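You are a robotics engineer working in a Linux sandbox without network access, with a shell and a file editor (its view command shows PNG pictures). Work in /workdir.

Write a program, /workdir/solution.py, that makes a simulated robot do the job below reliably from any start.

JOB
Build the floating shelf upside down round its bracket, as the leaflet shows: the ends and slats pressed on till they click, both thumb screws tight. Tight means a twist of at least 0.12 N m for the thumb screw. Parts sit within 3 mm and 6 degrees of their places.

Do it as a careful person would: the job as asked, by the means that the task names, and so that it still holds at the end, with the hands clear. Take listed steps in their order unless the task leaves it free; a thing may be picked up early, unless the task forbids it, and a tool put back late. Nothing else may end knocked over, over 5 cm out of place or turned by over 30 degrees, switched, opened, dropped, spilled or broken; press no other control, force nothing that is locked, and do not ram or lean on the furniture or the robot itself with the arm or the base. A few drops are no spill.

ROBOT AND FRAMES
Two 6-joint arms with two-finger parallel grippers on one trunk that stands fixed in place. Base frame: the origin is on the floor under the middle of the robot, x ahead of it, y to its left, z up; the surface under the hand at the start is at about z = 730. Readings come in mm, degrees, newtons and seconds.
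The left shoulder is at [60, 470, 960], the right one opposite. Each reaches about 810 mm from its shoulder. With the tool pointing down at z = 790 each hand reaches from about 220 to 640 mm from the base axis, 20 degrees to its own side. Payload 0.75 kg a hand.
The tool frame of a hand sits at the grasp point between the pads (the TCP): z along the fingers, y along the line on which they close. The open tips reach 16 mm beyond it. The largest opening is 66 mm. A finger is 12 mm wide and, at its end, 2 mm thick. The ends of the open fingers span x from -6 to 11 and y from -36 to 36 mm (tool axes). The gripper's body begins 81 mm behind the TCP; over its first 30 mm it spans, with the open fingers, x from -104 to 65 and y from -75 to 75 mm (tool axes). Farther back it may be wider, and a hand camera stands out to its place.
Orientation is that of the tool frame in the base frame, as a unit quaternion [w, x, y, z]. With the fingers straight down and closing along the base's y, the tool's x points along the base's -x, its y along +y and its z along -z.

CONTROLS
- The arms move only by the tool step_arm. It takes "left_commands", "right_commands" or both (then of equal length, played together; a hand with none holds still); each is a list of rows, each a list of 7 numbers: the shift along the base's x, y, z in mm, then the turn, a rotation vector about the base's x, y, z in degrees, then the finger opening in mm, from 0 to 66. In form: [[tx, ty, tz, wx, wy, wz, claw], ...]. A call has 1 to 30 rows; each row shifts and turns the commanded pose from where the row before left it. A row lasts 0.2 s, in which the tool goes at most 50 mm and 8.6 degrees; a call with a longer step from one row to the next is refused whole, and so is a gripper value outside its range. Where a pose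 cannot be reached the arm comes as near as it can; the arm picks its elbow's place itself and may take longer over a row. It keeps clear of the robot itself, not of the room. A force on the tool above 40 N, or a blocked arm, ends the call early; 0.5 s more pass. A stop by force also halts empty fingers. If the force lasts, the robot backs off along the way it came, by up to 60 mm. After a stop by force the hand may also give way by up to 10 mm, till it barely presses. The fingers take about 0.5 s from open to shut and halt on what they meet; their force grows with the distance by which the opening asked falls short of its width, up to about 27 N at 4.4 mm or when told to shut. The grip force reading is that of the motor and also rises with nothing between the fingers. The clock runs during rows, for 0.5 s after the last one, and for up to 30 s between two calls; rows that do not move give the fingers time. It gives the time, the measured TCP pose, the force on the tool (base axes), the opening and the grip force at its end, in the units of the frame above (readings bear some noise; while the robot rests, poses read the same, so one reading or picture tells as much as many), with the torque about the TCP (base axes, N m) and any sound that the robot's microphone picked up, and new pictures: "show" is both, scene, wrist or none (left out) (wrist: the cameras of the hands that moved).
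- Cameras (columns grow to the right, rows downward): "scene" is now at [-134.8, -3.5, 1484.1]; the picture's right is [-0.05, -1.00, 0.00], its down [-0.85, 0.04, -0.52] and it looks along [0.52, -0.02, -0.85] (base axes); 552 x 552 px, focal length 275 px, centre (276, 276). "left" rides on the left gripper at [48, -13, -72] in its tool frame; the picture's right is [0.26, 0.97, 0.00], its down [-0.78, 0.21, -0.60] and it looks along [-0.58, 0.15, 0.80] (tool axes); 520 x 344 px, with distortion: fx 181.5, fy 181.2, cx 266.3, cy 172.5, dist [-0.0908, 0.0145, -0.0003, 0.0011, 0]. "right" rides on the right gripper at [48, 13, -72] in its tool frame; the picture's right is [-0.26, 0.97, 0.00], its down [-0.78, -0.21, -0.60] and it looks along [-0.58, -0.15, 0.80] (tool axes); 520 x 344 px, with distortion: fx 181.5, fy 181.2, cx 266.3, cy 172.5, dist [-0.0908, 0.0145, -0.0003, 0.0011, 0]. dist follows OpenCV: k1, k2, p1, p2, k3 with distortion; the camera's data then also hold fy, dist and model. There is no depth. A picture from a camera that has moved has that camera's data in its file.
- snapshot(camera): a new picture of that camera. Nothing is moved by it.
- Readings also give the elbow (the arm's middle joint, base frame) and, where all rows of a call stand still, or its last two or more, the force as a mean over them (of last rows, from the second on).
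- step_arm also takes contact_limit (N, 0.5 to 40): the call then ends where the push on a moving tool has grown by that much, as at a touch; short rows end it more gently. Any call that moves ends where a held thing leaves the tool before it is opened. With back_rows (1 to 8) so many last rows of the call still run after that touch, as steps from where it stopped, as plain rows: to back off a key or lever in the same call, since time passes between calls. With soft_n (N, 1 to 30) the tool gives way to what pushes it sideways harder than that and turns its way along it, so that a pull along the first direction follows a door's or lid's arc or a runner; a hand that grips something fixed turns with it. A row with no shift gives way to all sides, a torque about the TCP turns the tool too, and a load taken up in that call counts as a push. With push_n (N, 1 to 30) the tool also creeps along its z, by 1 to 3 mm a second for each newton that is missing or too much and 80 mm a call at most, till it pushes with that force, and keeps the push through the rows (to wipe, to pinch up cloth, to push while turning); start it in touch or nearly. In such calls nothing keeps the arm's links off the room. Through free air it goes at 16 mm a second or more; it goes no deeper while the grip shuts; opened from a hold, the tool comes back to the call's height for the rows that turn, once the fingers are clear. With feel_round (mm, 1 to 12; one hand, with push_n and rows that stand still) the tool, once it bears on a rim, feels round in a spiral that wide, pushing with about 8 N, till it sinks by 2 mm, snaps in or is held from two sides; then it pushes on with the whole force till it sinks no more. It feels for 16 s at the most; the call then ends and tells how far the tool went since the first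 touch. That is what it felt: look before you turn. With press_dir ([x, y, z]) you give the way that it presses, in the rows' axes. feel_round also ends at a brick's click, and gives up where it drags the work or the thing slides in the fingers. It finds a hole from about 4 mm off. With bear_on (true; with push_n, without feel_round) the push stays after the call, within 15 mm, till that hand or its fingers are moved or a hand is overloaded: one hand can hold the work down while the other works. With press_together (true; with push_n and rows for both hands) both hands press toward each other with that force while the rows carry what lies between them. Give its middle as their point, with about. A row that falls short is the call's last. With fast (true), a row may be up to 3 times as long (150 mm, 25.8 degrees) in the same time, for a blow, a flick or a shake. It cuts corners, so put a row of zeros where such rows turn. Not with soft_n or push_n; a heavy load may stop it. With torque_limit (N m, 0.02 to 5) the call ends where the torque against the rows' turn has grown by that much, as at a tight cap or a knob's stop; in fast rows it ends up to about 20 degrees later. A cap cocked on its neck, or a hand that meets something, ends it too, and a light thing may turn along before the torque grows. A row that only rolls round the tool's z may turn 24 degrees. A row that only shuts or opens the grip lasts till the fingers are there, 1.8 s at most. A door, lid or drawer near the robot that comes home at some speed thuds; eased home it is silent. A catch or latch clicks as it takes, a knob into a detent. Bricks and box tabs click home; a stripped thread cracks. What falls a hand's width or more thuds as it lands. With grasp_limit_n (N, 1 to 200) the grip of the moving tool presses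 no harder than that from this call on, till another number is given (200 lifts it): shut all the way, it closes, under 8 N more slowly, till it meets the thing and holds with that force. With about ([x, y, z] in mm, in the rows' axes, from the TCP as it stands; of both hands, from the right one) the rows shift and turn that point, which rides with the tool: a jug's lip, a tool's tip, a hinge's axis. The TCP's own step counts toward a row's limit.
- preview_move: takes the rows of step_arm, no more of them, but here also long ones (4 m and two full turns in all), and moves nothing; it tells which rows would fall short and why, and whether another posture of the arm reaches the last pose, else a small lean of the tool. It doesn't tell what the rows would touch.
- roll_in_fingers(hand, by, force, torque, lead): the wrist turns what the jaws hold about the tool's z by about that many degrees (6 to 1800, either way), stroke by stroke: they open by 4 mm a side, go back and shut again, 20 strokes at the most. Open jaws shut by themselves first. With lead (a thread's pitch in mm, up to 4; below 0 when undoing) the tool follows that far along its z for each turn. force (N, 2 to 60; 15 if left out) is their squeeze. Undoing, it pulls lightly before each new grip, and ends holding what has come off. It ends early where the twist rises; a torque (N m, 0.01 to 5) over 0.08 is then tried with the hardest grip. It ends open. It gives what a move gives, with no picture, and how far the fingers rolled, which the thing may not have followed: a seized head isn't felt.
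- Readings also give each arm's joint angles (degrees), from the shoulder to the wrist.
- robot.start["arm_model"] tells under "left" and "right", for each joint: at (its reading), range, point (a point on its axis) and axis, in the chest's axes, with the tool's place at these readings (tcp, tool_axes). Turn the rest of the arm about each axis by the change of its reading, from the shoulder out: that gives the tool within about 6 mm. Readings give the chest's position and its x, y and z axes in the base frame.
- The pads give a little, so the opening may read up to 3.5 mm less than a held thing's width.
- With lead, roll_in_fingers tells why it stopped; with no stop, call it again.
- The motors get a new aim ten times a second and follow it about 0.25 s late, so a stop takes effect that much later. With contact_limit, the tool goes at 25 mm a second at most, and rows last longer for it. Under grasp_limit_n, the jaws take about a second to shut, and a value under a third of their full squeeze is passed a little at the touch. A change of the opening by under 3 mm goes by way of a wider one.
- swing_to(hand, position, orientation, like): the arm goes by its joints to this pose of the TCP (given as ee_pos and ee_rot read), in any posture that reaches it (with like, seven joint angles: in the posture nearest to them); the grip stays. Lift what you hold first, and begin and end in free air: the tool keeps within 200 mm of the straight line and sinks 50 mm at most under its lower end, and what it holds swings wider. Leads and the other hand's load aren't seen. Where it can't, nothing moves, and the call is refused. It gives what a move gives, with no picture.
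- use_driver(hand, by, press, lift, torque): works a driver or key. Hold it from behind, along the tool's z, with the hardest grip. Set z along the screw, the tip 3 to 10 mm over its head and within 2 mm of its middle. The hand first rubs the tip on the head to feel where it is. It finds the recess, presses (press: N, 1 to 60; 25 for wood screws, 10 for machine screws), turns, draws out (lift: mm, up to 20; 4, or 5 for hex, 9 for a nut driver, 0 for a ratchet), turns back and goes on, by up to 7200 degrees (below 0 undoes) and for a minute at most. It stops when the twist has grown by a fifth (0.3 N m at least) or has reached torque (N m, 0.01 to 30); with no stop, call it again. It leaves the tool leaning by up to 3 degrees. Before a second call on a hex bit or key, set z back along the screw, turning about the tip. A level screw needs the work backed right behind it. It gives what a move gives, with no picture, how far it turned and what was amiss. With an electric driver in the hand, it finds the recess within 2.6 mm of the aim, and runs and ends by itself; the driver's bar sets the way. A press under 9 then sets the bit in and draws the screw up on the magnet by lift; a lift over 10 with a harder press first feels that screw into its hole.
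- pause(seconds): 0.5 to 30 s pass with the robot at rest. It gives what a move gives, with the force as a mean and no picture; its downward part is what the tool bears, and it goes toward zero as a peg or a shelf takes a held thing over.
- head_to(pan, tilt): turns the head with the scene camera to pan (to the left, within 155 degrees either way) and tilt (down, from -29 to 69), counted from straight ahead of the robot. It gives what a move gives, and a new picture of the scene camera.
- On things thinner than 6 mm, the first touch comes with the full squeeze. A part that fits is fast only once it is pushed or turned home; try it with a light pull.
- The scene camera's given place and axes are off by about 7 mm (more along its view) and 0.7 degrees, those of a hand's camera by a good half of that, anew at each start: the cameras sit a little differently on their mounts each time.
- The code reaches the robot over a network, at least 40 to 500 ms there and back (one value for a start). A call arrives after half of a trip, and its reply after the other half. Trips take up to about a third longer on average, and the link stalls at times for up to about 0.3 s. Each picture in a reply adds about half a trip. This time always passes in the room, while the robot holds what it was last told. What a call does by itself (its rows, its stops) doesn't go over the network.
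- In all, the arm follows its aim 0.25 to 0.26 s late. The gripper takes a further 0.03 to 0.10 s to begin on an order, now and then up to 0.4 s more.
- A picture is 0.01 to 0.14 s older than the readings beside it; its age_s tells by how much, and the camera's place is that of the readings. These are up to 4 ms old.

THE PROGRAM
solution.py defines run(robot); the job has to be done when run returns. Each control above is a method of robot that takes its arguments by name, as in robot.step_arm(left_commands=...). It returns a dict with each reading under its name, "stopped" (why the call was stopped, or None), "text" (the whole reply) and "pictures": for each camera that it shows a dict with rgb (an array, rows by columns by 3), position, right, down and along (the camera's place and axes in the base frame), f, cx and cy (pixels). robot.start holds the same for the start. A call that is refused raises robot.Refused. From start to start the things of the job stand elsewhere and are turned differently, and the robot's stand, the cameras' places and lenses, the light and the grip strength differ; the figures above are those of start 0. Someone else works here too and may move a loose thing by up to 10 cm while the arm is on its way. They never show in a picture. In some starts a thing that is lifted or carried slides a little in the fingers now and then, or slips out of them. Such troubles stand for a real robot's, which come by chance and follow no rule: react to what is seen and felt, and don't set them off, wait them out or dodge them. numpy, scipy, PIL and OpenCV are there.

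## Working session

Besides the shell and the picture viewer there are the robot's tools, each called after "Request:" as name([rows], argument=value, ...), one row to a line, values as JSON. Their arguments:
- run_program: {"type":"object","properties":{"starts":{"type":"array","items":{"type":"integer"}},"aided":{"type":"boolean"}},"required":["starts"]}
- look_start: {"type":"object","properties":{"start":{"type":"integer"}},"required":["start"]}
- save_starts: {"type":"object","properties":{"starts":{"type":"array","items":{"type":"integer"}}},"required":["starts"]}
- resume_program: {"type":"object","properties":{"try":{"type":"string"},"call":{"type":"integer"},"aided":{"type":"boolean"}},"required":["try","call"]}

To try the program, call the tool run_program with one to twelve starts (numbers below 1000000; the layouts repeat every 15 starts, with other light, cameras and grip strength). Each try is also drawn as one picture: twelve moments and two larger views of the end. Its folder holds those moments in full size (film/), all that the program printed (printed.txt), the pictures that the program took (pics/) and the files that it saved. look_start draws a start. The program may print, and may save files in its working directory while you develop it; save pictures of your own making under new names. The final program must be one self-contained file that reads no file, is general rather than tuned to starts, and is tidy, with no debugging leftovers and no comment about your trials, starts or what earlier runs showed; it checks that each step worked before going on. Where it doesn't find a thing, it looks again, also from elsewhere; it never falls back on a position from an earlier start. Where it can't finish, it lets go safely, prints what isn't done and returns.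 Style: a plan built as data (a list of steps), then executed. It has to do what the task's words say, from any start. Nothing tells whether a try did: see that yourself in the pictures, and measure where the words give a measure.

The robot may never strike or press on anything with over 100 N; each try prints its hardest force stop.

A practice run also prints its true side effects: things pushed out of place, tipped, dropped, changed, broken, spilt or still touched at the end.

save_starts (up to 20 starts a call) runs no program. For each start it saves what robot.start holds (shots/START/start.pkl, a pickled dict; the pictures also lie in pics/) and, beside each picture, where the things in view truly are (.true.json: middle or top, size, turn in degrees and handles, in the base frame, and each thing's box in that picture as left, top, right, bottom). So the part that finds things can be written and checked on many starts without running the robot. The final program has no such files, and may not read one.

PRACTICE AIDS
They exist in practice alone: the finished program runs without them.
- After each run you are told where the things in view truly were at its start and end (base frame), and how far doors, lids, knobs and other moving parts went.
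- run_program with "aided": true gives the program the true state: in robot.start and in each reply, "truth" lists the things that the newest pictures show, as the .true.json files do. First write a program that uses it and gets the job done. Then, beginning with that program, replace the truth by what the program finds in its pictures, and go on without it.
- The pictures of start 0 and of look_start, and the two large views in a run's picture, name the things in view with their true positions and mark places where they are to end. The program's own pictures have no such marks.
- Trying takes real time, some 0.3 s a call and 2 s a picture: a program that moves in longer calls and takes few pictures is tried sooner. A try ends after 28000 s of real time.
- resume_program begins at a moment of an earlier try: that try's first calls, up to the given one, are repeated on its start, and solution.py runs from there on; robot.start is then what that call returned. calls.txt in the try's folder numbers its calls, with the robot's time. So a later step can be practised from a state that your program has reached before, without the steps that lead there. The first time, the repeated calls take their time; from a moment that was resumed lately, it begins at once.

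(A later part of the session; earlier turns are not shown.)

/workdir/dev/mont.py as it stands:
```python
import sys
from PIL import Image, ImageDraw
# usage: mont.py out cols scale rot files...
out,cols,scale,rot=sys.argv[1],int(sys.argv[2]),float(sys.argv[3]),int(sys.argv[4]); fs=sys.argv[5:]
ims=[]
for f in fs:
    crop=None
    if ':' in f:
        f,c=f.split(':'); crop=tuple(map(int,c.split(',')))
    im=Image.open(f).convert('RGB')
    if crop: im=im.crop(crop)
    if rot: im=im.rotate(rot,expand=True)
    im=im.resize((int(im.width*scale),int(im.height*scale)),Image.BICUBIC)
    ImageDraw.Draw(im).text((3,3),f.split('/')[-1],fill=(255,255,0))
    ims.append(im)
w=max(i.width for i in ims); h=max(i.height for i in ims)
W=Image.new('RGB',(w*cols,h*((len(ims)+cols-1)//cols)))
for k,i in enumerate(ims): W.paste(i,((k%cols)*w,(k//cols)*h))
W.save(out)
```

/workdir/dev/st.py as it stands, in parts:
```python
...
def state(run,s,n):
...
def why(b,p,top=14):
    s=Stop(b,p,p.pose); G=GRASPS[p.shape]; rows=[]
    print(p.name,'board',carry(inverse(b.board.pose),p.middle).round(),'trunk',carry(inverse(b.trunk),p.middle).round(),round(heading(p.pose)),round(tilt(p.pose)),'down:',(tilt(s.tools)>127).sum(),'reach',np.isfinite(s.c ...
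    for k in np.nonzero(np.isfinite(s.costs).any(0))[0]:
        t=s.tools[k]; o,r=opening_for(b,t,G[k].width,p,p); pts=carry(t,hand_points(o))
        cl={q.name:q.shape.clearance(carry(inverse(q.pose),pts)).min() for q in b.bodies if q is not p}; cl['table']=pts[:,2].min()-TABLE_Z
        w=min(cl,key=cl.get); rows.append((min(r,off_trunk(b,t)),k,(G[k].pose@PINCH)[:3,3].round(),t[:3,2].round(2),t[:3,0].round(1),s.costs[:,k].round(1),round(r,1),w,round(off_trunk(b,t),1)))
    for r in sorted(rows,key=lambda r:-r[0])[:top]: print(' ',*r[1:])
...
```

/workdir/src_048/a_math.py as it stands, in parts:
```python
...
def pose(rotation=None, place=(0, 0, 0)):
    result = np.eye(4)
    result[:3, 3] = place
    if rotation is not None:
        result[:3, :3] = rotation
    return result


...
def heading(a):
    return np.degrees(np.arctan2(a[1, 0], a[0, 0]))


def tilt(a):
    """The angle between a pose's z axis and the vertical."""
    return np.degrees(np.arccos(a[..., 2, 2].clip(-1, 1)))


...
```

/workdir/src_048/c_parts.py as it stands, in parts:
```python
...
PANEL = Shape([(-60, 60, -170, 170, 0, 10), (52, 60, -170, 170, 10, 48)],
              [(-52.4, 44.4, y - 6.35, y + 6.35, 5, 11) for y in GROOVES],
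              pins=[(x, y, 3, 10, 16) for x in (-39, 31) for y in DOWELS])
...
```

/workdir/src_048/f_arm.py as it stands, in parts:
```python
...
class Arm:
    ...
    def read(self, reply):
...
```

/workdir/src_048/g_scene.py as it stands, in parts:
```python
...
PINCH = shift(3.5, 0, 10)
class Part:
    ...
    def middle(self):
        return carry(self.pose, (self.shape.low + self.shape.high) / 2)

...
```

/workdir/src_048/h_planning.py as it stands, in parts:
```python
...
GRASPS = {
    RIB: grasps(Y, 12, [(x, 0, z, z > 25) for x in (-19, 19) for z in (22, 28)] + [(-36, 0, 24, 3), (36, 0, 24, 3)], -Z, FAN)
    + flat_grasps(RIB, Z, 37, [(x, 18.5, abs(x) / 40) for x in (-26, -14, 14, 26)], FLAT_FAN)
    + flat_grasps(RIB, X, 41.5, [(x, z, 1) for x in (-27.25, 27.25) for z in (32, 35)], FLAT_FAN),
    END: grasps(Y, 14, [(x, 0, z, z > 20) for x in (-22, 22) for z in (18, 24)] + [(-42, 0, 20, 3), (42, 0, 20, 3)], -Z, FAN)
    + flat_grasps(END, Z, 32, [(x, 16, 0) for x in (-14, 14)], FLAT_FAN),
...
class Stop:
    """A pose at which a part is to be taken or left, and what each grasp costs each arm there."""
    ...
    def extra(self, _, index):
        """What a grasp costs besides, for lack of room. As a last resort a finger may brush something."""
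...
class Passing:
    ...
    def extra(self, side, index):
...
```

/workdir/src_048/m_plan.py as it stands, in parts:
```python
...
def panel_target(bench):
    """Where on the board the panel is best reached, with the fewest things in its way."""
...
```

```bash
cd /workdir; grep -v '  look' runs/048_start230/dev.txt | cut -c1-220 | head -70; cat dev/w.sh
```

```text
[0 c0] STEP find the board and the panel
[8 c4] scene [473.68 -10.67 739.] 0.31 [571.61 -6.82 739.] (np.float64(0.7082497961522067), 135)
[45 c31] STEP find the parts
[81 c58] block [-0.62 0.01 0. 0. 0. -0.56] (np.float64(0.23683504497712332), 387)
[81 c58] found drilled slat 0.90 [483.01 -258.25 754.] 0.00
[81 c58] found plain slat 0.86 [485.91 -348.85 754.] 0.00
[176 c84] found end 0.59 [518.01 278.27 757.25] 0.00
[200 c92] found bracket 0.70 [371.5 -14.1 754.5] 0.00
[200 c92] found rib 0.71 [277.09 51.47 736.] 90.00
[200 c92] found rib 0.67 [471.19 30.31 757.5] 0.00
[343 c139] screw [618.85 -455.57 814.] [(0.2, 0, None), (0.2, 122, None), (0.18, 5, None), (0.15, 93, None), (0.12, 125, None), (0.11, 88, None), (0.1, 93, None)]
[361 c145] screw [671.35 -463.07 814.] [(0.21, 0, None), (0.19, 174, None), (0.19, 5, None), (0.13, 85, None), (0.09, 115, None), (0.1, 93, None), (0.1, 122, None)]
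[381 c153] screw [661.35 194.43 760.] [(0.58, 0, None), (0.56, 3, None), (0.55, 5, None), (0.49, 3, None), (0.52, 1, None), (0.43, 175, None), (0.43, 14, None)]
[400 c160] screw [618.85 204.43 814.] [(0.33, 0, None), (0.27, 2, None), (0.28, 176, None), (0.17, 89, None), (0.15, 121, None), (0.14, 89, None), (0.15, 98, None)]
[400 c160] TROUBLE find the parts not found: rib, spar, end, thumb screw 
[412 c165] STEP find the parts
[448 c192] block [-0.44 2. 0. 0. 0. -0.09] (np.float64(0.23642632670131317), 372)
[448 c192] found spar 0.52 [474.83 205.12 754.39] 0.28
[579 c223] found rib 0.54 [396.85 343.57 757.5] 0.00
[579 c223] found end 0.50 [521.9 339.03 757.25] 0.00
[609 c231] screw [663.85 -448.07 814.] [(0.26, 0, None), (0.14, 173, None), (0.11, 89, None), (0.12, 113, None), (0.09, 122, None), (0.08, 119, None), (0.08, 92, None)]
[626 c237] screw [663.85 -458.07 814.] [(0.14, 0, None), (0.02, 171, None), (0.09, 119, None), (0.1, 7, None), (0.08, 97, None), (0.06, 115, None), (0.05, 119, None)]
[647 c245] screw [631.35 201.93 802.] [(0.29, 0, None), (0.28, 7, None), (0.22, 172, None), (0.2, 86, None), (0.17, 93, None), (0.14, 110, None), (0.13, 113, None)]
[667 c252] screw [636.35 239.43 814.] [(0.25, 0, None), (0.19, 5, None), (0.05, 170, None), (0.17, 109, None), (0.15, 89, None), (0.12, 116, None), (0.1, 92, None)]
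[682 c260] screw [713.85 -70.57 760.] [(0.28, 0, None), (0.27, 125, None), (0.25, 25, None), (0.25, 90, None), (0.23, 167, None), (0.25, 19, None), (0.25, 104, None)]
[699 c267] screw [476.35 391.93 742.] [(-0.19, 0, None), (0.41, 57, None), (0.34, 119, None), (0.32, 63, None), (0.32, 57, None), (0.28, 87, None), (0.31, 126, None)]
[699 c267] TROUBLE find the parts not found: thumb screw 
[710 c272] ABSENT end
[710 c272] STEP make sure of the panel's place
[722 c279] confirm [0.25 0.24 0.38 0.34 0.38 0.63 0.63 0.57 0.38 0.42 0.38 0.19 0.25]
[722 c279] STEP find the parts
[738 c286] found end 0.61 [519.95 277.3 757.25] 0.00
[764 c293] screw [473.71 391.32 748.] [(-0.05, 0, None), (0.62, 43, None), (0.62, 43, None), (0.59, 46, None), (0.51, 134, None), (0.53, 36, None), (0.43, 42, None)]
[764 c293] STEP slide the panel within reach of both hands
[764 c293] targets [15.1 15.6 16. 16.5 17.1 17.8 18.6 18.8 18.9 19.2 19.8 43. 43.5 44.3 46.8 47.7 48.7 52. 53.]
[764 c293] LEG rib 2.12 left Stop [24. 0. 31. -0. -170. -0.] [362.48 273.65 739.] 1.47
[796 c308] at rib [0.43 -1.03 -1.11 0.2 0.32 -0.06]
[797 c309] width 10.90 33.00
[819 c325] TROUBLE slide the panel within reach of both hands no hand can slide the panel 
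[832 c333] ABSENT rib
[832 c333] ABSENT bracket
[832 c333] ABSENT thumb screw
[832 c333] STEP make sure of the panel's place
[843 c340] confirm [0.26 0.2 0.31 0.33 0.29 0.52 0.59 0.59 0.35 0.38 0.38 0.2 0.23]
[843 c340] STEP find the parts
[863 c348] found rib 0.70 [396.79 342.01 757.5] 0.00
[893 c355] found bracket 0.73 [371.02 -13.66 754.5] 0.00
[919 c362] screw [663.96 192.09 754.] [(0.56, 0, None), (0.5, 6, None), (0.5, 5, None), (0.35, 8, None), (0.5, 7, None), (0.5, 7, None), (0.4, 15, None)]
[919 c362] STEP slide the panel within reach of both hands
[919 c362] LEG bracket 4.68 right Stop [-48. -24. 27. 127. 127. 0.] [361.88 -14.46 739.] 1.47
[942 c372] at bracket [0.05 0.72 -0.83 -0.13 -0.3 0.19]
[943 c373] width 3.20 32.90
[962 c388] TROUBLE slide the panel within reach of both hands no hand can slide the panel 
[976 c396] STEP make sure of the panel's place
[988 c403] confirm [0.24 0.19 0.37 0.37 0.37 0.62 0.62 0.62 0.36 0.4 0.36 0.22 0.25]
[988 c403] STEP slide the panel within reach of both hands
[988 c403] TROUBLE slide the panel within reach of both hands no hand can slide the panel 
[998 c408] STEP slide the panel within reach of both hands
[998 c408] TROUBLE slide the panel within reach of both hands no hand can slide the panel 
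[1002 c412] STEP slide the panel within reach of both hands
[1002 c412] TROUBLE slide the panel within reach of both hands no hand can slide the panel 
[1007 c416] STEP slide the panel within reach of both hands
[1007 c416] TROUBLE slide the panel within reach of both hands no hand can slide the panel 
[1011 c420] STEP slide the panel within reach of both hands
[1011 c420] TROUBLE slide the panel within reach of both hands no hand can slide the panel 
[1016 c424] STEP slide the panel within reach of both hands
[1016 c424] TROUBLE slide the panel within reach of both hands no hand can slide the panel 
[1021 c428] END cpu 210.28
#!/bin/bash
# w.sh RUN START t0 t1 [width]
awk -F'[][ ]' -v a=$3 -v b=$4 '/^\[/{on=($2>=a && $2<=b)} on' /workdir/runs/$(printf %03d $1)_start$2/dev.txt | sed 's/np.float64//g; s/-0\. /0 /g; s/\. / /g; s/\.\]/]/g; s/ c[0-9]*\]/]/; s/\(0\.[0-9][0-9]\)[0-9]*/\1/g' | cut -c1-${5:-200}
```

```bash
cd /workdir; cat src/i2_*
```

```text
# ---------------------------------------------------------------- where to look from

STATIONS = [*itertools.product((-170, 160), (-300, -90, 140, 340), [20]), *((-10, y, 20) for y in range(-390, 420, 200))]


def look_from(bench, arm, point, dislike, distance=200.0, slope=50.0, ahead=48.0):
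    """Takes a hand to where its camera sees a point, and tells whether the arm reaches any such place.

    Dislike gives a cost for each level direction of view. The line of sight falls at about that slope,
    and lies that many degrees ahead of the fingers. It is longer than that distance only if it must be.
    """
    azimuths, slopes, longer = np.array(list(itertools.product(range(0, 360, 15), range(40, 100, 10), (0, 50)))).T
    tools = np.array([turn(Z, a) @ turn(Y, s + ahead - 90) @ DOWN for a, s in zip(azimuths, slopes)])
    sights = arm.mount.value[:3, 3] + np.outer(distance + longer, rotation_of(-ahead * Y) @ Z)
    tools[:, :3, 3] = point - np.einsum("nij,nj->ni", tools[:, :3, :3], sights)
    directions = np.c_[np.cos(np.radians(azimuths)), np.sin(np.radians(azimuths)), 0 * azimuths]
    costs = (0.3 * strain(arm, tools) + dislike(directions) + ((slopes - slope) / 25) ** 2 + longer / 8
             + np.nan_to_num(norm(arm.joints_for(tools) - arm.joints)) / 200)
    for k in np.argsort(costs)[:np.isfinite(costs).sum()]:
        points = carry(tools[k], OPEN_HAND)
        if room(bench, points) > 20 and points[:, 2].min() > BOARD_Z + 55:
            park(bench, arm.other)
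            arm.opening = FULL_OPENING
            travel(bench, arm, tools[k], 15)
            return True
    return False


def not_along(direction):
    """Dislikes looking along a direction."""
    return lambda directions: 4 * (directions @ direction) ** 2


def toward(direction):
    """Likes looking in a direction."""
    return lambda directions: -3 * directions @ direction


def arm_near(bench, point):
    return bench.left if point[1] > 0 else bench.right


def find_board(bench):
    """Finds the board and the panel with the head's camera, which is turned elsewhere if it fails."""
    board, panel = bench.board, bench.panel
    board.found = False
    for arm in bench.arms:
        park(bench, arm)
        arm.pin_command()
    if panel.found:
        bench.left.call("head_to", pan=bench.random.uniform(-20, 20), tilt=bench.random.uniform(50, 65))
    picture = bench.robot.snapshot(camera="scene")["pictures"]["scene"]
    view = View(picture, [Link(camera_reading(picture))], [])
    chart = Chart([view], (150, 900, -800, 800), 4)
    anywhere = np.ones(chart.grid.shape[:2], bool)
    panel.put(chart.matches(PANEL, shift(z=BOARD_Z), range(0, 360, 2), anywhere, 1)[0][1])
    under = (abs(chart.grid - panel.pose[:2, 3]) < (150, 250)).all(-1)
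    board.put(chart.matches(STOCKED, shift(z=BOARD_Z), range(-25, 26), under, 1)[0][1])
    view.bodies = [Body(STOCKED, board.chain), panel]
    Fit([view], None, {body.link: (4, 4, 0, 0, 0, 1) for body in (board, panel)}).seek().refine()
    say('scene', board.pose[:3, 3], heading(board.pose), panel.pose[:3, 3], agreement([view], panel))
    if agreement([view], panel)[0] < 0.5:
        raise Trouble("the head's camera does not show the panel")


def calibrate(bench, arm):
    """Has a hand find its camera's place, and then its own from three pictures of the panel."""
    side, shots, board, panel = SIDES[arm.hand], [], bench.board, bench.panel
    for way, aside in ((-side * Y, 60), (unit(X - side * Y), 130), (X, 60)):
        point = carry(panel.pose, (-40, aside * side, 0)) + bench.random.uniform(-15, 15, 3)
        if look_from(bench, arm, point, toward(way), 250, 60, 30):
            if not shots:
                bench.calibrate_camera(arm)
            shots.append((arm.joints, arm.link, bench.view(arm)))
    before = board.link.value, panel.link.value
    for order in itertools.permutations(shots):
        arm.forget()
        board.link.value, panel.link.value = before
        for arm.joints, arm.link, view in order:
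            arm.link.value = arm.true_pose(arm.joints)
            bench.look(arm, {board: board.level_spread(3, 0.7)}, view)
        arm.read(arm.reply)
        if min((agreement([view], panel)[0] for *_, view in shots), default=0) > 0.55:
            return
    raise Trouble(f"the {arm.hand} hand's pictures do not fit the panel")


def get_bearings(bench):
    """Finds the board and the panel, and how wrong each arm's readings are."""
    find_board(bench)
    for arm in bench.arms:
        calibrate(bench, arm)
    bench.block.put(bench.board.pose @ BLOCK_PLACE)
    bench.surveyed = True


def overview(bench):
    """Pictures from above the whole board, never twice from the same places."""
    views, stations = [], carry(bench.board.pose, STATIONS + bench.random.uniform(-20, 20, np.shape(STATIONS)))
    for arm in sorted(bench.arms, key=lambda arm: abs(arm.pose[1, 3])):
        points = [point for point in stations if arm_near(bench, point) is arm]
        while points:
            point = points.pop(np.argmin(norm(points - arm.pose[:3, 3])))
            if look_from(bench, arm, point, not_along(Y), 260, 75, 15):
                views.append(bench.look(arm))
    bench.block.put(bench.board.pose @ BLOCK_PLACE)
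    Fit(views, [bench.block], {bench.block.link: bench.block.level_spread(3, 1)}).seek().refine()
    say('block', gap(bench.board.pose @ BLOCK_PLACE, bench.block.pose), agreement(views, bench.block))
    return views


def close_ups(bench, point, distance, arm=None):
    """Pictures of a point from three sides."""
    arm, ways = arm or arm_near(bench, point), ring(0, 0, 0, 1, 3) @ rotation_of(Z * bench.random.uniform(0, 120))
    return [bench.look(arm) for way in ways if look_from(bench, arm, point, toward(way), distance, 55, 27)]


def locate(bench, part, spread):
    """Fits a part that is roughly known to pictures from three sides."""
    views = close_ups(bench, part.middle, 220)
    Fit(views, [part], {part.link: part.level_spread(*spread)}).seek().refine()
    say('located', part.name, gap(part.seat, part.link.value), agreement(views, part), tru(bench.left, part.name, 'panel'))


def confirm_panel(bench, arm=None):
    """Looks the panel over after a knock. A push along its length hardly shows, so such pushes are tried out."""
    panel, shape, bench.knocked = bench.panel, assembly(bench), False
    bench.bracket.fast &= bench.drilled.fast
    views = close_ups(bench, panel.middle, 260, arm)
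    for view in views:
        view.bodies = [body for body in view.bodies if panel.link not in body.chain]
    trials = [Part(panel.name, shape, panel.pose @ shift(y=y)) for y in range(-120, 121, 20)]
    scores = [try_out(views, trial, (6, 2)) - norm((trial.pose - panel.pose)[:3, 3]) / 1500 for trial in trials] if views else []
    say('confirm', np.round(scores, 2))
    if max(scores, default=1) < 0.35:
        panel.lose()
        raise Trouble("the panel is not where it was")
    if scores:
        panel.put(trials[np.argmax(scores)].pose)


def search(bench, views, area):
    """Takes up the missing parts that some views show, after a closer look where they leave a doubt."""
    for name, point in find_parts(bench, views, area) if views else ():
        if bench.missing(name) and all(norm(part.middle - point) > 20 for part in bench.loose(name)):
            views = close_ups(bench, point, 180 if name == "thumb screw" else 230)
            if views and name == "thumb screw":
                find_screw(bench, views, point)
            elif views:
                find_parts(bench, views, around(point, 220))


def find_missing(bench):
    """Looks for each missing part round the place where it was last seen, and then all over the bench."""
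    for part in bench.missing():
        if not part.found and part.seen_before:
            point = np.r_[part.middle[:2], BOARD_Z + 15]
            search(bench, close_ups(bench, point, 270), around(point, 260))
    if bench.missing():
        search(bench, overview(bench), surveyed_area(bench))
    bench.searches = bench.searches + 1 if bench.missing() else 0
    if bench.missing():
        raise Trouble("not found: " + ", ".join(part.name for part in bench.missing()))
```

```bash
cd /workdir; export OMP_NUM_THREADS=1 OPENBLAS_NUM_THREADS=1; grep '  look' runs/048_start230/dev.txt | cut -c1-120 | awk 'NR<=24 || NR%8==0'; cat > /tmp/a.py <<'E'
exec(open('/workdir/dev/st.py').read())
import re
L=[int(m[1]) for m in re.finditer(r'look (\d+) ',open('runs/048_start230/dev.txt').read())]
b=state(48,230,L[-1])
print(b.board.pose[:3,3],heading(b.board.pose),b.panel.pose[:3,3],heading(b.panel.pose))
for p in b.parts: print(p.name,p.middle.round(),round(heading(p.pose)),round(tilt(p.pose)))
why(b,b.panel,8)
T=panel_target(b); print(T[:3,3])
s=Stop(b,b.panel,b.panel.pose); g=Stop(b,b.panel,T,lift=80)
print(np.isfinite(s.costs).sum(1),np.isfinite(g.costs).sum(1),np.isfinite(s.costs+g.costs).sum(1))
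for side,k in zip(*np.nonzero(np.isfinite(s.costs+g.costs))): print(side,k,(GRASPS[PANEL][k].pose@PINCH)[:3,3].round(),s.extra(side,k),g.extra(side,k))
E
timeout 300 python /tmp/a.py
```

```text
[24 c17]  look 1 l 0.1s [-7.1 3.1 0. 2.8 -0.2 -4.2] P0.64/508 B0.17/82 board:0.17/82[-3.2 -0. 0. 0. 0. -0.3]
[24 c17]  look 2 l 0.1s [-0.8 -1.1 1.4 -0.1 -0. 0.2] P0.64/475 B0.18/211 board:0.18/211[1.2 -3.4 0. 0. 0. 0.8]
[24 c17]  look 3 l 0.1s [0.5 0.1 0.4 0. -0. -0.] P0.59/598 B0.24/87 board:0.24/87[-0.5 2.2 0. 0. 0. -0.3]
[45 c31]  look 4 r 0.1s [2.7 -8.1 -1.9 -0.5 -1.2 -3.4] P0.65/482 B0.45/52 board:0.45/52[-3.5 -0. 0. 0. 0. 0.4]
[45 c31]  look 5 r 0.1s [1.1 -0.2 -0. -0.1 0.3 0.2] P0.66/454 B0.30/67 board:0.30/67[-1.7 -1.5 0. 0. 0. 0.3]
[45 c31]  look 6 r 0.1s [-0.8 0.1 0.6 0. 0.1 0.] P0.58/489 B0.25/61 board:0.25/61[-0.1 1.6 0. 0. 0. 0.3]
[48 c33]  look 7 r 0.1s [-0.7 0.1 -0.2 -0. -0.1 0.] P0.51/372 B0.25/233 
[50 c35]  look 8 r 0.1s [1.4 -1.3 -0.6 0.3 0. 0.3] P0.50/247 B0.26/255 
[53 c37]  look 9 r 0.0s [1.5 -2.4 0.4 0.4 0.2 0.2] P0.61/151 B0.37/363 
[56 c39]  look 10 r 0.1s [0.5 -1.1 -0.5 0.2 0. 0.1] P0.77/15 B0.32/407 
[58 c41]  look 11 r 0.1s [0.4 -0.6 0.3 0. 0. -0.] P0.44/98 B0.33/116 
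[61 c43]  look 12 r 0.1s [0.4 0.3 -0.3 -0.1 0.1 -0.] P0.61/116 B0.22/248 
[66 c46]  look 13 l 0.0s [-3.4 2.1 -0.4 -0.2 -0. -0.] P0.00/0 B0.15/279 
[68 c48]  look 14 l 0.1s [-0.3 0.2 0.1 -0. -0.1 -0.] P0.36/153 B0.12/99 
[71 c50]  look 15 l 0.1s [-0. -2.2 0.4 0.3 -0. 0.1] P0.31/184 B0.18/179 
[73 c52]  look 16 l 0.1s [0.1 -1.1 0.3 0.3 -0. 0.] P0.18/133 B0.10/361 
[76 c54]  look 17 l 0.1s [0.1 0.3 0.8 -0. 0.3 -0.] P0.60/209 B0.23/314 
[79 c56]  look 18 l 0.1s [-0.2 -0.1 0.8 -0.2 -0.1 0.3] P0.22/284 B0.24/136 
[81 c58]  look 19 l 0.1s [-0.1 -0.5 0.2 0.3 0.1 0.1] P0.51/134 B0.47/103 
[101 c61]  look 20 r 0.1s [1.1 0.2 -1.1 0. -0.1 -0.1] P0.00/0 B0.41/137 
[106 c63]  look 21 r 0.1s [-0.2 -0.4 -0.5 -0.1 0.3 -0.] P0.57/159 B0.43/209 
[112 c65]  look 22 r 0.1s [0.4 -0.1 0.8 -0.2 -0. -0.] P0.57/228 B0.28/115 
[121 c67]  look 23 r 0.1s [-0.1 -0.1 -0.2 0. 0.1 0.] P0.00/0 B0.45/276 
[127 c69]  look 24 r 0.1s [1.2 -0.8 0.5 -0.3 0.1 0.] P0.99/6 B0.41/407 
[191 c88]  look 32 r 0.1s [1.5 -0.6 -0. 0. 0.1 0.2] P0.53/143 B0.35/321 
[246 c106]  look 40 l 0.1s [0.1 1.3 -1.1 -0.1 0. 0.1] P0.00/0 B0.11/302 
[310 c125]  look 48 r 0.1s [1.1 -0.1 0.7 -0.3 -0.2 0.1] P0.58/6 B0.38/347 
[350 c141]  look 56 r 0.1s [-0.1 -0.5 -0.2 0.1 -0. 0.1] P0.00/0 B0.35/130 
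[400 c160]  look 64 l 0.1s [-0.7 -0.8 -0.2 0.1 -0. 0.2] P0.60/448 B0.36/282 
[435 c182]  look 72 r 0.1s [-0. -0.2 -0.2 -0.1 0.1 0.1] P0.49/99 B0.54/109 
[490 c198]  look 80 r 0.1s [0.4 -0.4 -0.7 -0.1 0.1 -0.1] P0.00/0 B0.37/174 
[551 c214]  look 88 r 0.1s [-0.2 -0.4 0.4 -0. -0. 0.2] P0.50/461 B0.31/87 
[616 c233]  look 96 r 0.1s [-0. -0.2 -0.5 -0. 0. 0.1] P0.62/38 B0.39/150  ABS:end1
[667 c252]  look 104 l 0.1s [-0.4 -0.1 -0.3 0.1 0. 0.1] P0.48/212 B0.18/132 
[718 c277]  look 112 r 0.1s [0.5 0.1 0. -0.1 0.1 0.1] P0.61/302 B0.48/57  ABS:spar1
[775 c295]  look 120 l 0.1s [-0.2 -0.9 -0.2 0. 0.5 0.1] P0.51/173 B0.16/235 rib:0.65/102[-0.1 -7.5 0. 0. 0. -0.5] E[4.5 
[805 c313]  look 128 l 0.2s [-0. -1.1 0.9 0.1 0.2 -0.1] P0.19/66 B0.13/102 rib:0.81/141[0.1 0. -0.1 1. 0. 0.3] E[7. -12.
[855 c345]  look 136 l 0.1s [0.5 -0.7 0.2 0.1 0.1 0.2] P0.00/0 B0.45/85  ABS:spar1
[931 c365]  look 144 r 0.2s [0.9 0.3 -0.2 -0.1 0.1 -0.2] P0.52/223 B0.43/297 bracket:0.75/153[-0.7 -0.1 0. 0. 0. 0.1] E[
[982 c399]  look 152 r 0.1s [0.6 0.5 -0.6 -0.1 0.2 -0.2] P0.61/333 B0.52/100  ABS:spar1
[465.85 -11.79 739.  ] 1.472522500981204 [564.19  -7.77 739.  ] -177.98197361702714
panel [564.  -8. 763.] -178 0
rib [276.  52. 736.] -89 90
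rib [362. 274. 758.] 1 0
rib [396. 341. 758.] -3 0
spar [466. 205. 754.] 2 0
end [524. 276. 757.] 0 0
end [524. 336. 757.] 4 0
bracket [363. -15. 754.] 1 0
plain slat [ 485. -350.  754.] 2 0
drilled slat [ 482. -259.  754.] 2 0
thumb screw [665. 194. 745.] 0 0
thumb screw [469. 396. 744.] -48 43
panel board [98.  1. 24.] trunk [557.   1. 764.] -178 0 down: 330 reach [44 42]
  0 [  56. -150.   36.] [ 0.  0. -1.] [ 0. -1.  0.] [0.1 inf] 7.5 board 233.1
  1 [  56. -150.   36.] [ 0.  0. -1.] [-0.  1.  0.] [0.2 inf] 7.5 board 233.3
  2 [  56. -150.   36.] [-0.01  0.17 -0.98] [ 0.  -1.  -0.2] [0.5 inf] 7.5 board 233.4
  3 [  56. -150.   36.] [-0.01  0.17 -0.98] [-0.   1.   0.2] [0.6 inf] 7.5 board 233.6
  4 [  56. -150.   36.] [ 0.01 -0.17 -0.98] [ 0.  -1.   0.2] [ 0. inf] 7.5 board 232.6
  5 [  56. -150.   36.] [ 0.01 -0.17 -0.98] [-0.   1.  -0.2] [ 0. inf] 7.5 board 232.8
  6 [  56. -150.   36.] [-0.01  0.31 -0.95] [ 0.  -1.  -0.3] [1.2 inf] 7.5 board 233.7
  7 [  56. -150.   36.] [-0.01  0.31 -0.95] [-0.   1.   0.3] [1.4 inf] 7.5 board 233.9
[482.61 -41.37 739.  ]
[44 42] [ 56 120] [0 0]
```

```bash
cd /workdir; cat dev/v.sh; dev/v.sh 48 230 3 0.55 1 3 5 8 10 12
```

```text
#!/bin/bash
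# v.sh RUN START cols scale n... : marked views -> pics/a.png
d=/workdir/runs/$(printf %03d $1)_start$2; c=$3; s=$4; shift 4
python /workdir/dev/mont.py /workdir/pics/a.png $c $s 0 $(for n in "$@"; do printf "$d/v%03d.jpg " $n; done)
```

View /workdir/pics/a.png

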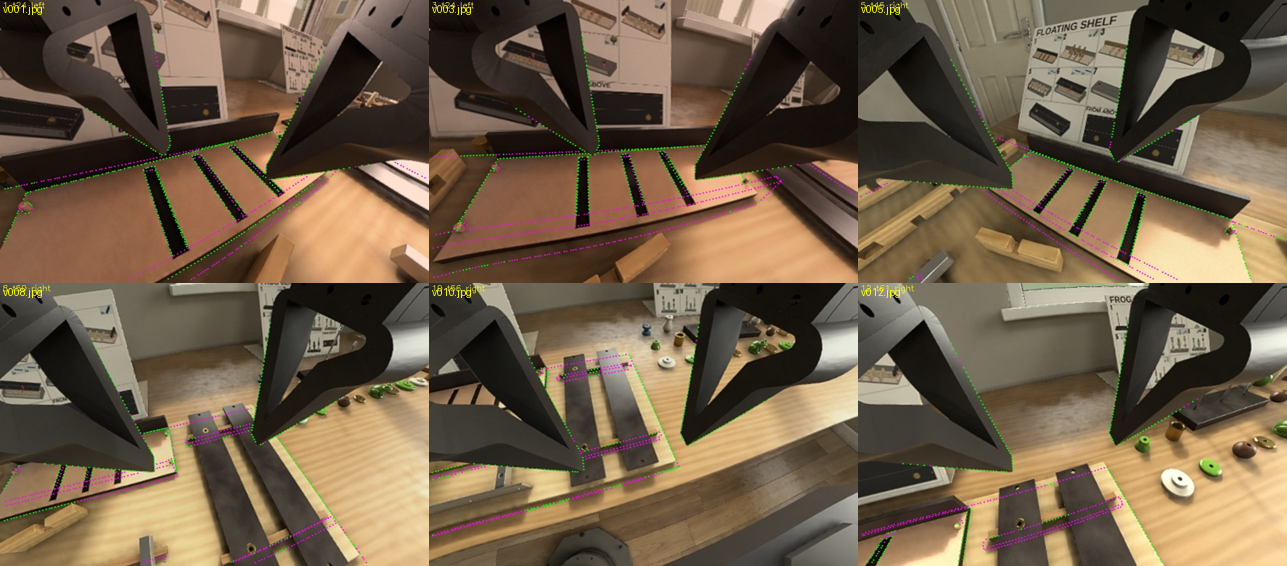

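```bash
cd /workdir; for d in runs/04[3-8]_start*; do s=$(grep ' scene ' $d/dev.txt | head -1 | sed 's/.*np.float64(\(0\...\).*/\1/'); m=$(grep '  look [1-6] ' $d/dev.txt | sed 's/.* P\([0-9.]*\)\/.*/\1/' | sort | head -1); echo -n "$s/$m "; done; echo; grep -v '  look' runs/048_start232/dev.txt | awk -F'[][ ]' '$2>1150' | cut -c1-230 | sed 's/np.float64//g' | head -90
```

```text
0.81/0.68 0.81/0.65 0.79/0.25 0.81/0.63 0.84/0.45 0.81/0.68 0.82/0.64 0.82/0.64 0.82/0.60 0.79/0.67 0.80/0.68 0.79/0.65 0.83/0.63 0.82/0.64 0.85/0.66 0.82/0.67 0.80/0.65 0.80/0.63 0.82/0.68 0.79/0.66 0.83/0.43 0.78/0.70 0.75/0.69 0.88/0.68 0.81/0.64 0.84/0.60 0.80/0.70 0.77/0.67 0.86/0.65 0.82/0.64 0.82/0.66 0.82/0.65 0.83/0.65 0.78/0.68 0.81/0.65 0.81/0.67 0.86/0.60 0.82/0.62 0.81/0.64 0.83/0.68 0.83/0.68 0.80/0.69 0.83/0.70 0.80/0.63 0.79/0.67 0.81/0.61 0.82/0.63 0.77/0.65 0.82/0.67 0.79/0.62 0.82/0.67 0.86/0.68 0.79/0.63 0.80/0.68 0.80/0.66 0.82/0.68 0.70/0.58 0.82/0.71 0.80/0.61 0.85/0.71 0.78/0.62 0.81/0.65 
[1152 c735]  bear [0.4 -0.69] 1.50 [-0.5 0.6 -6. -0.1 0.1 0.1] t(654,235,743)y10t42 t(460,-175,798)y94t2
[1157 c740]  bear (0, 0) 1 [0.8 0.7 -14.9 0.2 0. -0.1] t(654,235,743)y10t42 t(461,-175,789)y93t0
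[1162 c745] FINAL thumb screw [-0.03 -0.16 0.22 -1.26 -0.26 0.] high 0.46 ((0.8158110343849244), 44)
[1162 c745] STEP tighten the right thumb screw
[1166 c748] depth 15.14 ((0.7656722539947126), 40) s(654,235,743)y10t42 s(461,-175,789)y93t0 p(499,-67,763)y-93t0
[1169 c751] depth 15.10 ((0.7314909526712572), 48) s(654,235,743)y10t42 s(461,-175,789)y93t0 p(499,-67,763)y-93t0
[1173 c753] grip [-1.17 -0.38 -1.49 -0.36 -0.36 -0.27]
[1178 c755] stroke False 159.37 [0.15 0.1 0.02] 20.70
[1184 c759] depth 15.01 ((0.7778507076307046), 49) s(654,235,743)y10t42 s(460,-175,788)y134t0 p(498,-67,763)y-93t0
[1188 c762] grip [-1.22 -0.59 0.38 -0.04 -0.18 0.04]
[1193 c764] stroke False 159.55 [0.12 -0.17 0.07] 21.40
[1198 c768] depth 15.72 ((0.7534631036113231), 50) s(654,235,743)y10t42 s(460,-175,787)y175t0 p(498,-67,763)y-93t0
[1203 c771] grip [-0.58 -0.35 -0.71 -0.15 -0.08 0.15]
[1208 c773] stroke False 159.25 [-0.04 0.22 0.02] 21.10
[1213 c777] depth 16.63 ((0.7701435394501495), 50) s(654,235,743)y10t42 s(460,-175,786)y-143t0 p(498,-67,763)y-93t0
[1213 c777] grip [-0.16 -0.64 -1.05 -0.08 0.14 -0.23]
[1219 c779] stroke False 159.23 [0.09 0.04 -0.03] 20.90
[1225 c783] depth 17.59 ((0.7275214970007993), 50) s(654,235,743)y10t42 s(459,-175,785)y-102t0 p(498,-67,763)y-93t0
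[1225 c783] grip [-0.08 -0.86 -1.53 0.15 0.09 0.02]
[1231 c785] stroke False 159.22 [-0.08 0.07 0.04] 20.80
[1236 c789] depth 18.42 ((0.7475540114562318), 50) s(654,235,743)y10t42 s(459,-175,784)y-61t0 p(498,-67,763)y-94t0
[1240 c791] grip [-1.09 0.08 1.67 -0.07 -0.28 -0.05]
[1252 c794] stroke False 159.77 [0. 0.38 0.03] 21.40
[1257 c798] depth 19.41 ((0.7588851307155459), 51) s(654,235,743)y10t42 s(458,-175,783)y-21t0 p(497,-68,763)y-94t0
[1257 c798] grip [0.21 0.58 1.4 -0.1 -0.26 0.04]
[1263 c800]  >> step_arm stopped in row 19 (right hand): the torque grew by the amount asked; the commanded pose is now the measured one
[1263 c800] stroke True -22.93 [-0.04 0.11 -0.22] 21.30
[1266 c804] depth 19.84 ((0.7379849117403117), 50) s(654,235,743)y10t42 s(458,-176,783)y-158t0 p(497,-68,763)y-94t0
[1266 c806] depth 20.09 ((0.7629054762618767), 49) s(654,235,743)y10t42 s(458,-176,783)y-158t0 p(497,-68,763)y-94t0
[1272 c809] grip [-0.98 -1.38 -1.48 0.38 -2.4 -1.11]
[1276 c811] finish 0.12 [-0.1 0.19 0.12] 20.50
[1278 c815] depth 20.07 ((0.8101078949108397), 50) s(654,235,743)y10t42 s(458,-175,783)y-158t0 p(497,-68,763)y-94t0
[1285 c821] grip [-0.11 0.02 -0.13 0.03 -0.18 -0.07]
[1289 c823] finish 0.22 [-0.11 0.13 0.22] 21.50
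[1294 c827] STEP put the left thumb screw in
[1294 c827] TROUBLE put the left thumb screw in no hand can bring the thumb screw to its place 
[1306 c832] STEP make sure of the panel's place
[1320 c839] confirm [0.21 0.25 0.26 0.3 0.3 0.71 0.71 0.7 0.28 0.28 0.26 0.26 0.21]
[1320 c839] STEP find the parts
[1355 c853] screw [642.62 231.56 754.] [(0.22, 0, None), (0.56, 47, None), (0.53, 40, None), (0.51, 70, None), (0.46, 33, None), (0.5, 131, None), (0.43, 97, None)]
[1355 c853] STEP put the left thumb screw in
[1355 c853] NUDGE thumb screw 47.22 left [645.16 256.43 762.62] [-0. -45. 0.] t(654,235,743)y10t42 t(459,-176,783)y-162t0
[1382 c862] TROUBLE put the left thumb screw in no hand can bring the thumb screw to its place 
[1394 c870] STEP make sure of the panel's place
[1408 c877] confirm [0.21 0.25 0.26 0.33 0.3 0.73 0.73 0.73 0.24 0.25 0.21 0.21 0.17]
[1408 c877] STEP find the parts
[1440 c890] screw [643. 196.52 754.] [(0.17, 0, None), (0.5, 138, None), (0.47, 43, None), (0.47, 71, None), (0.49, 134, None), (0.45, 172, None), (0.4, 35, None)]
[1453 c896] screw [478. 44.02 778.] [(-0.2, 0, None), (0.23, 34, None), (0.16, 41, None), (0.08, 84, None), (0.12, 62, None), (0.32, 69, None), (0.08, 39, None)]
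[1468 c902] screw [648. 196.52 748.] [(0.21, 0, None), (0.66, 43, None), (0.49, 134, None), (0.49, 178, None), (0.47, 41, None), (0.45, 42, None), (0.43, 42, None)]
[1468 c902] STEP put the left thumb screw in
[1468 c902] TROUBLE put the left thumb screw in no hand can bring the thumb screw to its place 
[1479 c907] STEP make sure of the panel's place
[1492 c913] confirm [0.31 0.33 0.37 0.38 0.37 0.76 0.76 0.39 0.35 0.36 0.28 0.27 0.25]
[1492 c913] STEP find the parts
[1529 c927] screw [642.79 199.37 754.] [(0.11, 0, None), (0.54, 138, None), (0.51, 132, None), (0.41, 43, None), (0.43, 43, None), (0.44, 43, None), (0.41, 62, None)]
[1529 c927] STEP put the left thumb screw in
[1529 c927] LEG thumb screw 38.44 right Passing [-1. -1. 38. -77. 134. 19.] [464.68 42.31 787.] -4.26
[1551 c936] at thumb screw [0.24 -1.19 -0.63 0.31 -0.19 -0.21]
[1553 c937] width 0.10 18.10
[1557 c940] TROUBLE put the left thumb screw in the fingers missed the thumb screw 
[1569 c948] STEP make sure of the panel's place
[1581 c954] confirm [0.32 0.35 0.37 0.4 0.39 0.73 0.74 0.74 0.23 0.23 0.21 0.2 0.16]
[1581 c954] STEP put the left thumb screw in
[1581 c954] LEG thumb screw 39.59 right Passing [1. 1. 38. 141. 81. -35.] [466.82 42.4 787.] 175.08
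[1619 c971] at thumb screw [-0.93 -1.96 -0.27 0.16 0.13 -0.13]
[1620 c972] width 0.00 19.10
[1625 c975] TROUBLE put the left thumb screw in the fingers missed the thumb screw 
[1636 c983] STEP make sure of the panel's place
[1646 c989] confirm [0.27 0.33 0.35 0.39 0.38 0.73 0.73 0.35 0.32 0.35 0.31 0.31 0.25]
[1646 c989] STEP put the left thumb screw in
[1646 c989] LEG thumb screw 41.14 right Passing [0. -2. 38. -112. 112. 28.] [466.78 42.41 787.] -35.05
[1677 c1000] at thumb screw [-0.74 1.29 -0.4 -0.44 -0.28 0.23]
[1678 c1001] width 0.00 17.30
[1683 c1004] TROUBLE put the left thumb screw in the fingers missed the thumb screw 
[1695 c1012] STEP make sure of the panel's place
[1707 c1018] confirm [0.33 0.34 0.36 0.41 0.37 0.73 0.72 0.72 0.23 0.23 0.21 0.2 0.17]
[1707 c1018] STEP put the left thumb screw in
[1707 c1018] LEG thumb screw 39.04 right Passing [-1. -1. 38. -40. 147. 10.] [465.25 42.05 787.] 25.34
[1734 c1022] TROUBLE put the left thumb screw in the thumb screw is not where it was 
[1746 c1030] STEP make sure of the panel's place
[1756 c1036] confirm [0.35 0.35 0.38 0.41 0.36 0.73 0.73 0.73 0.32 0.34 0.3 0.29 0.24]
[1756 c1036] STEP find the parts
[1794 c1050] screw [463.66 39.87 790.] [(0.3, 0, 'panel')]
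[1809 c1056] screw [681.16 227.37 742.] [(-0.22, 0, None), (0.6, 65, None), (0.49, 113, None), (0.51, 113, None), (0.6, 66, None), (0.62, 65, None), (0.33, 58, None)]
[1809 c1056] STEP put the left thumb screw in
[1809 c1056] NUDGE thumb screw 43.10 left [665.63 256.23 748.91] [-0. -45. 0.] t(676,229,738)y124t66 t(457,-175,783)y-162t0
[1835 c1065] TROUBLE put the left thumb screw in no hand can bring the thumb screw to its place 
[1847 c1073] STEP make sure of the panel's place
[1859 c1079] confirm [0.31 0.33 0.36 0.4 0.42 0.71 0.71 0.29 0.24 0.24 0.22 0.21 0.15]
[1859 c1079] STEP find the parts
```

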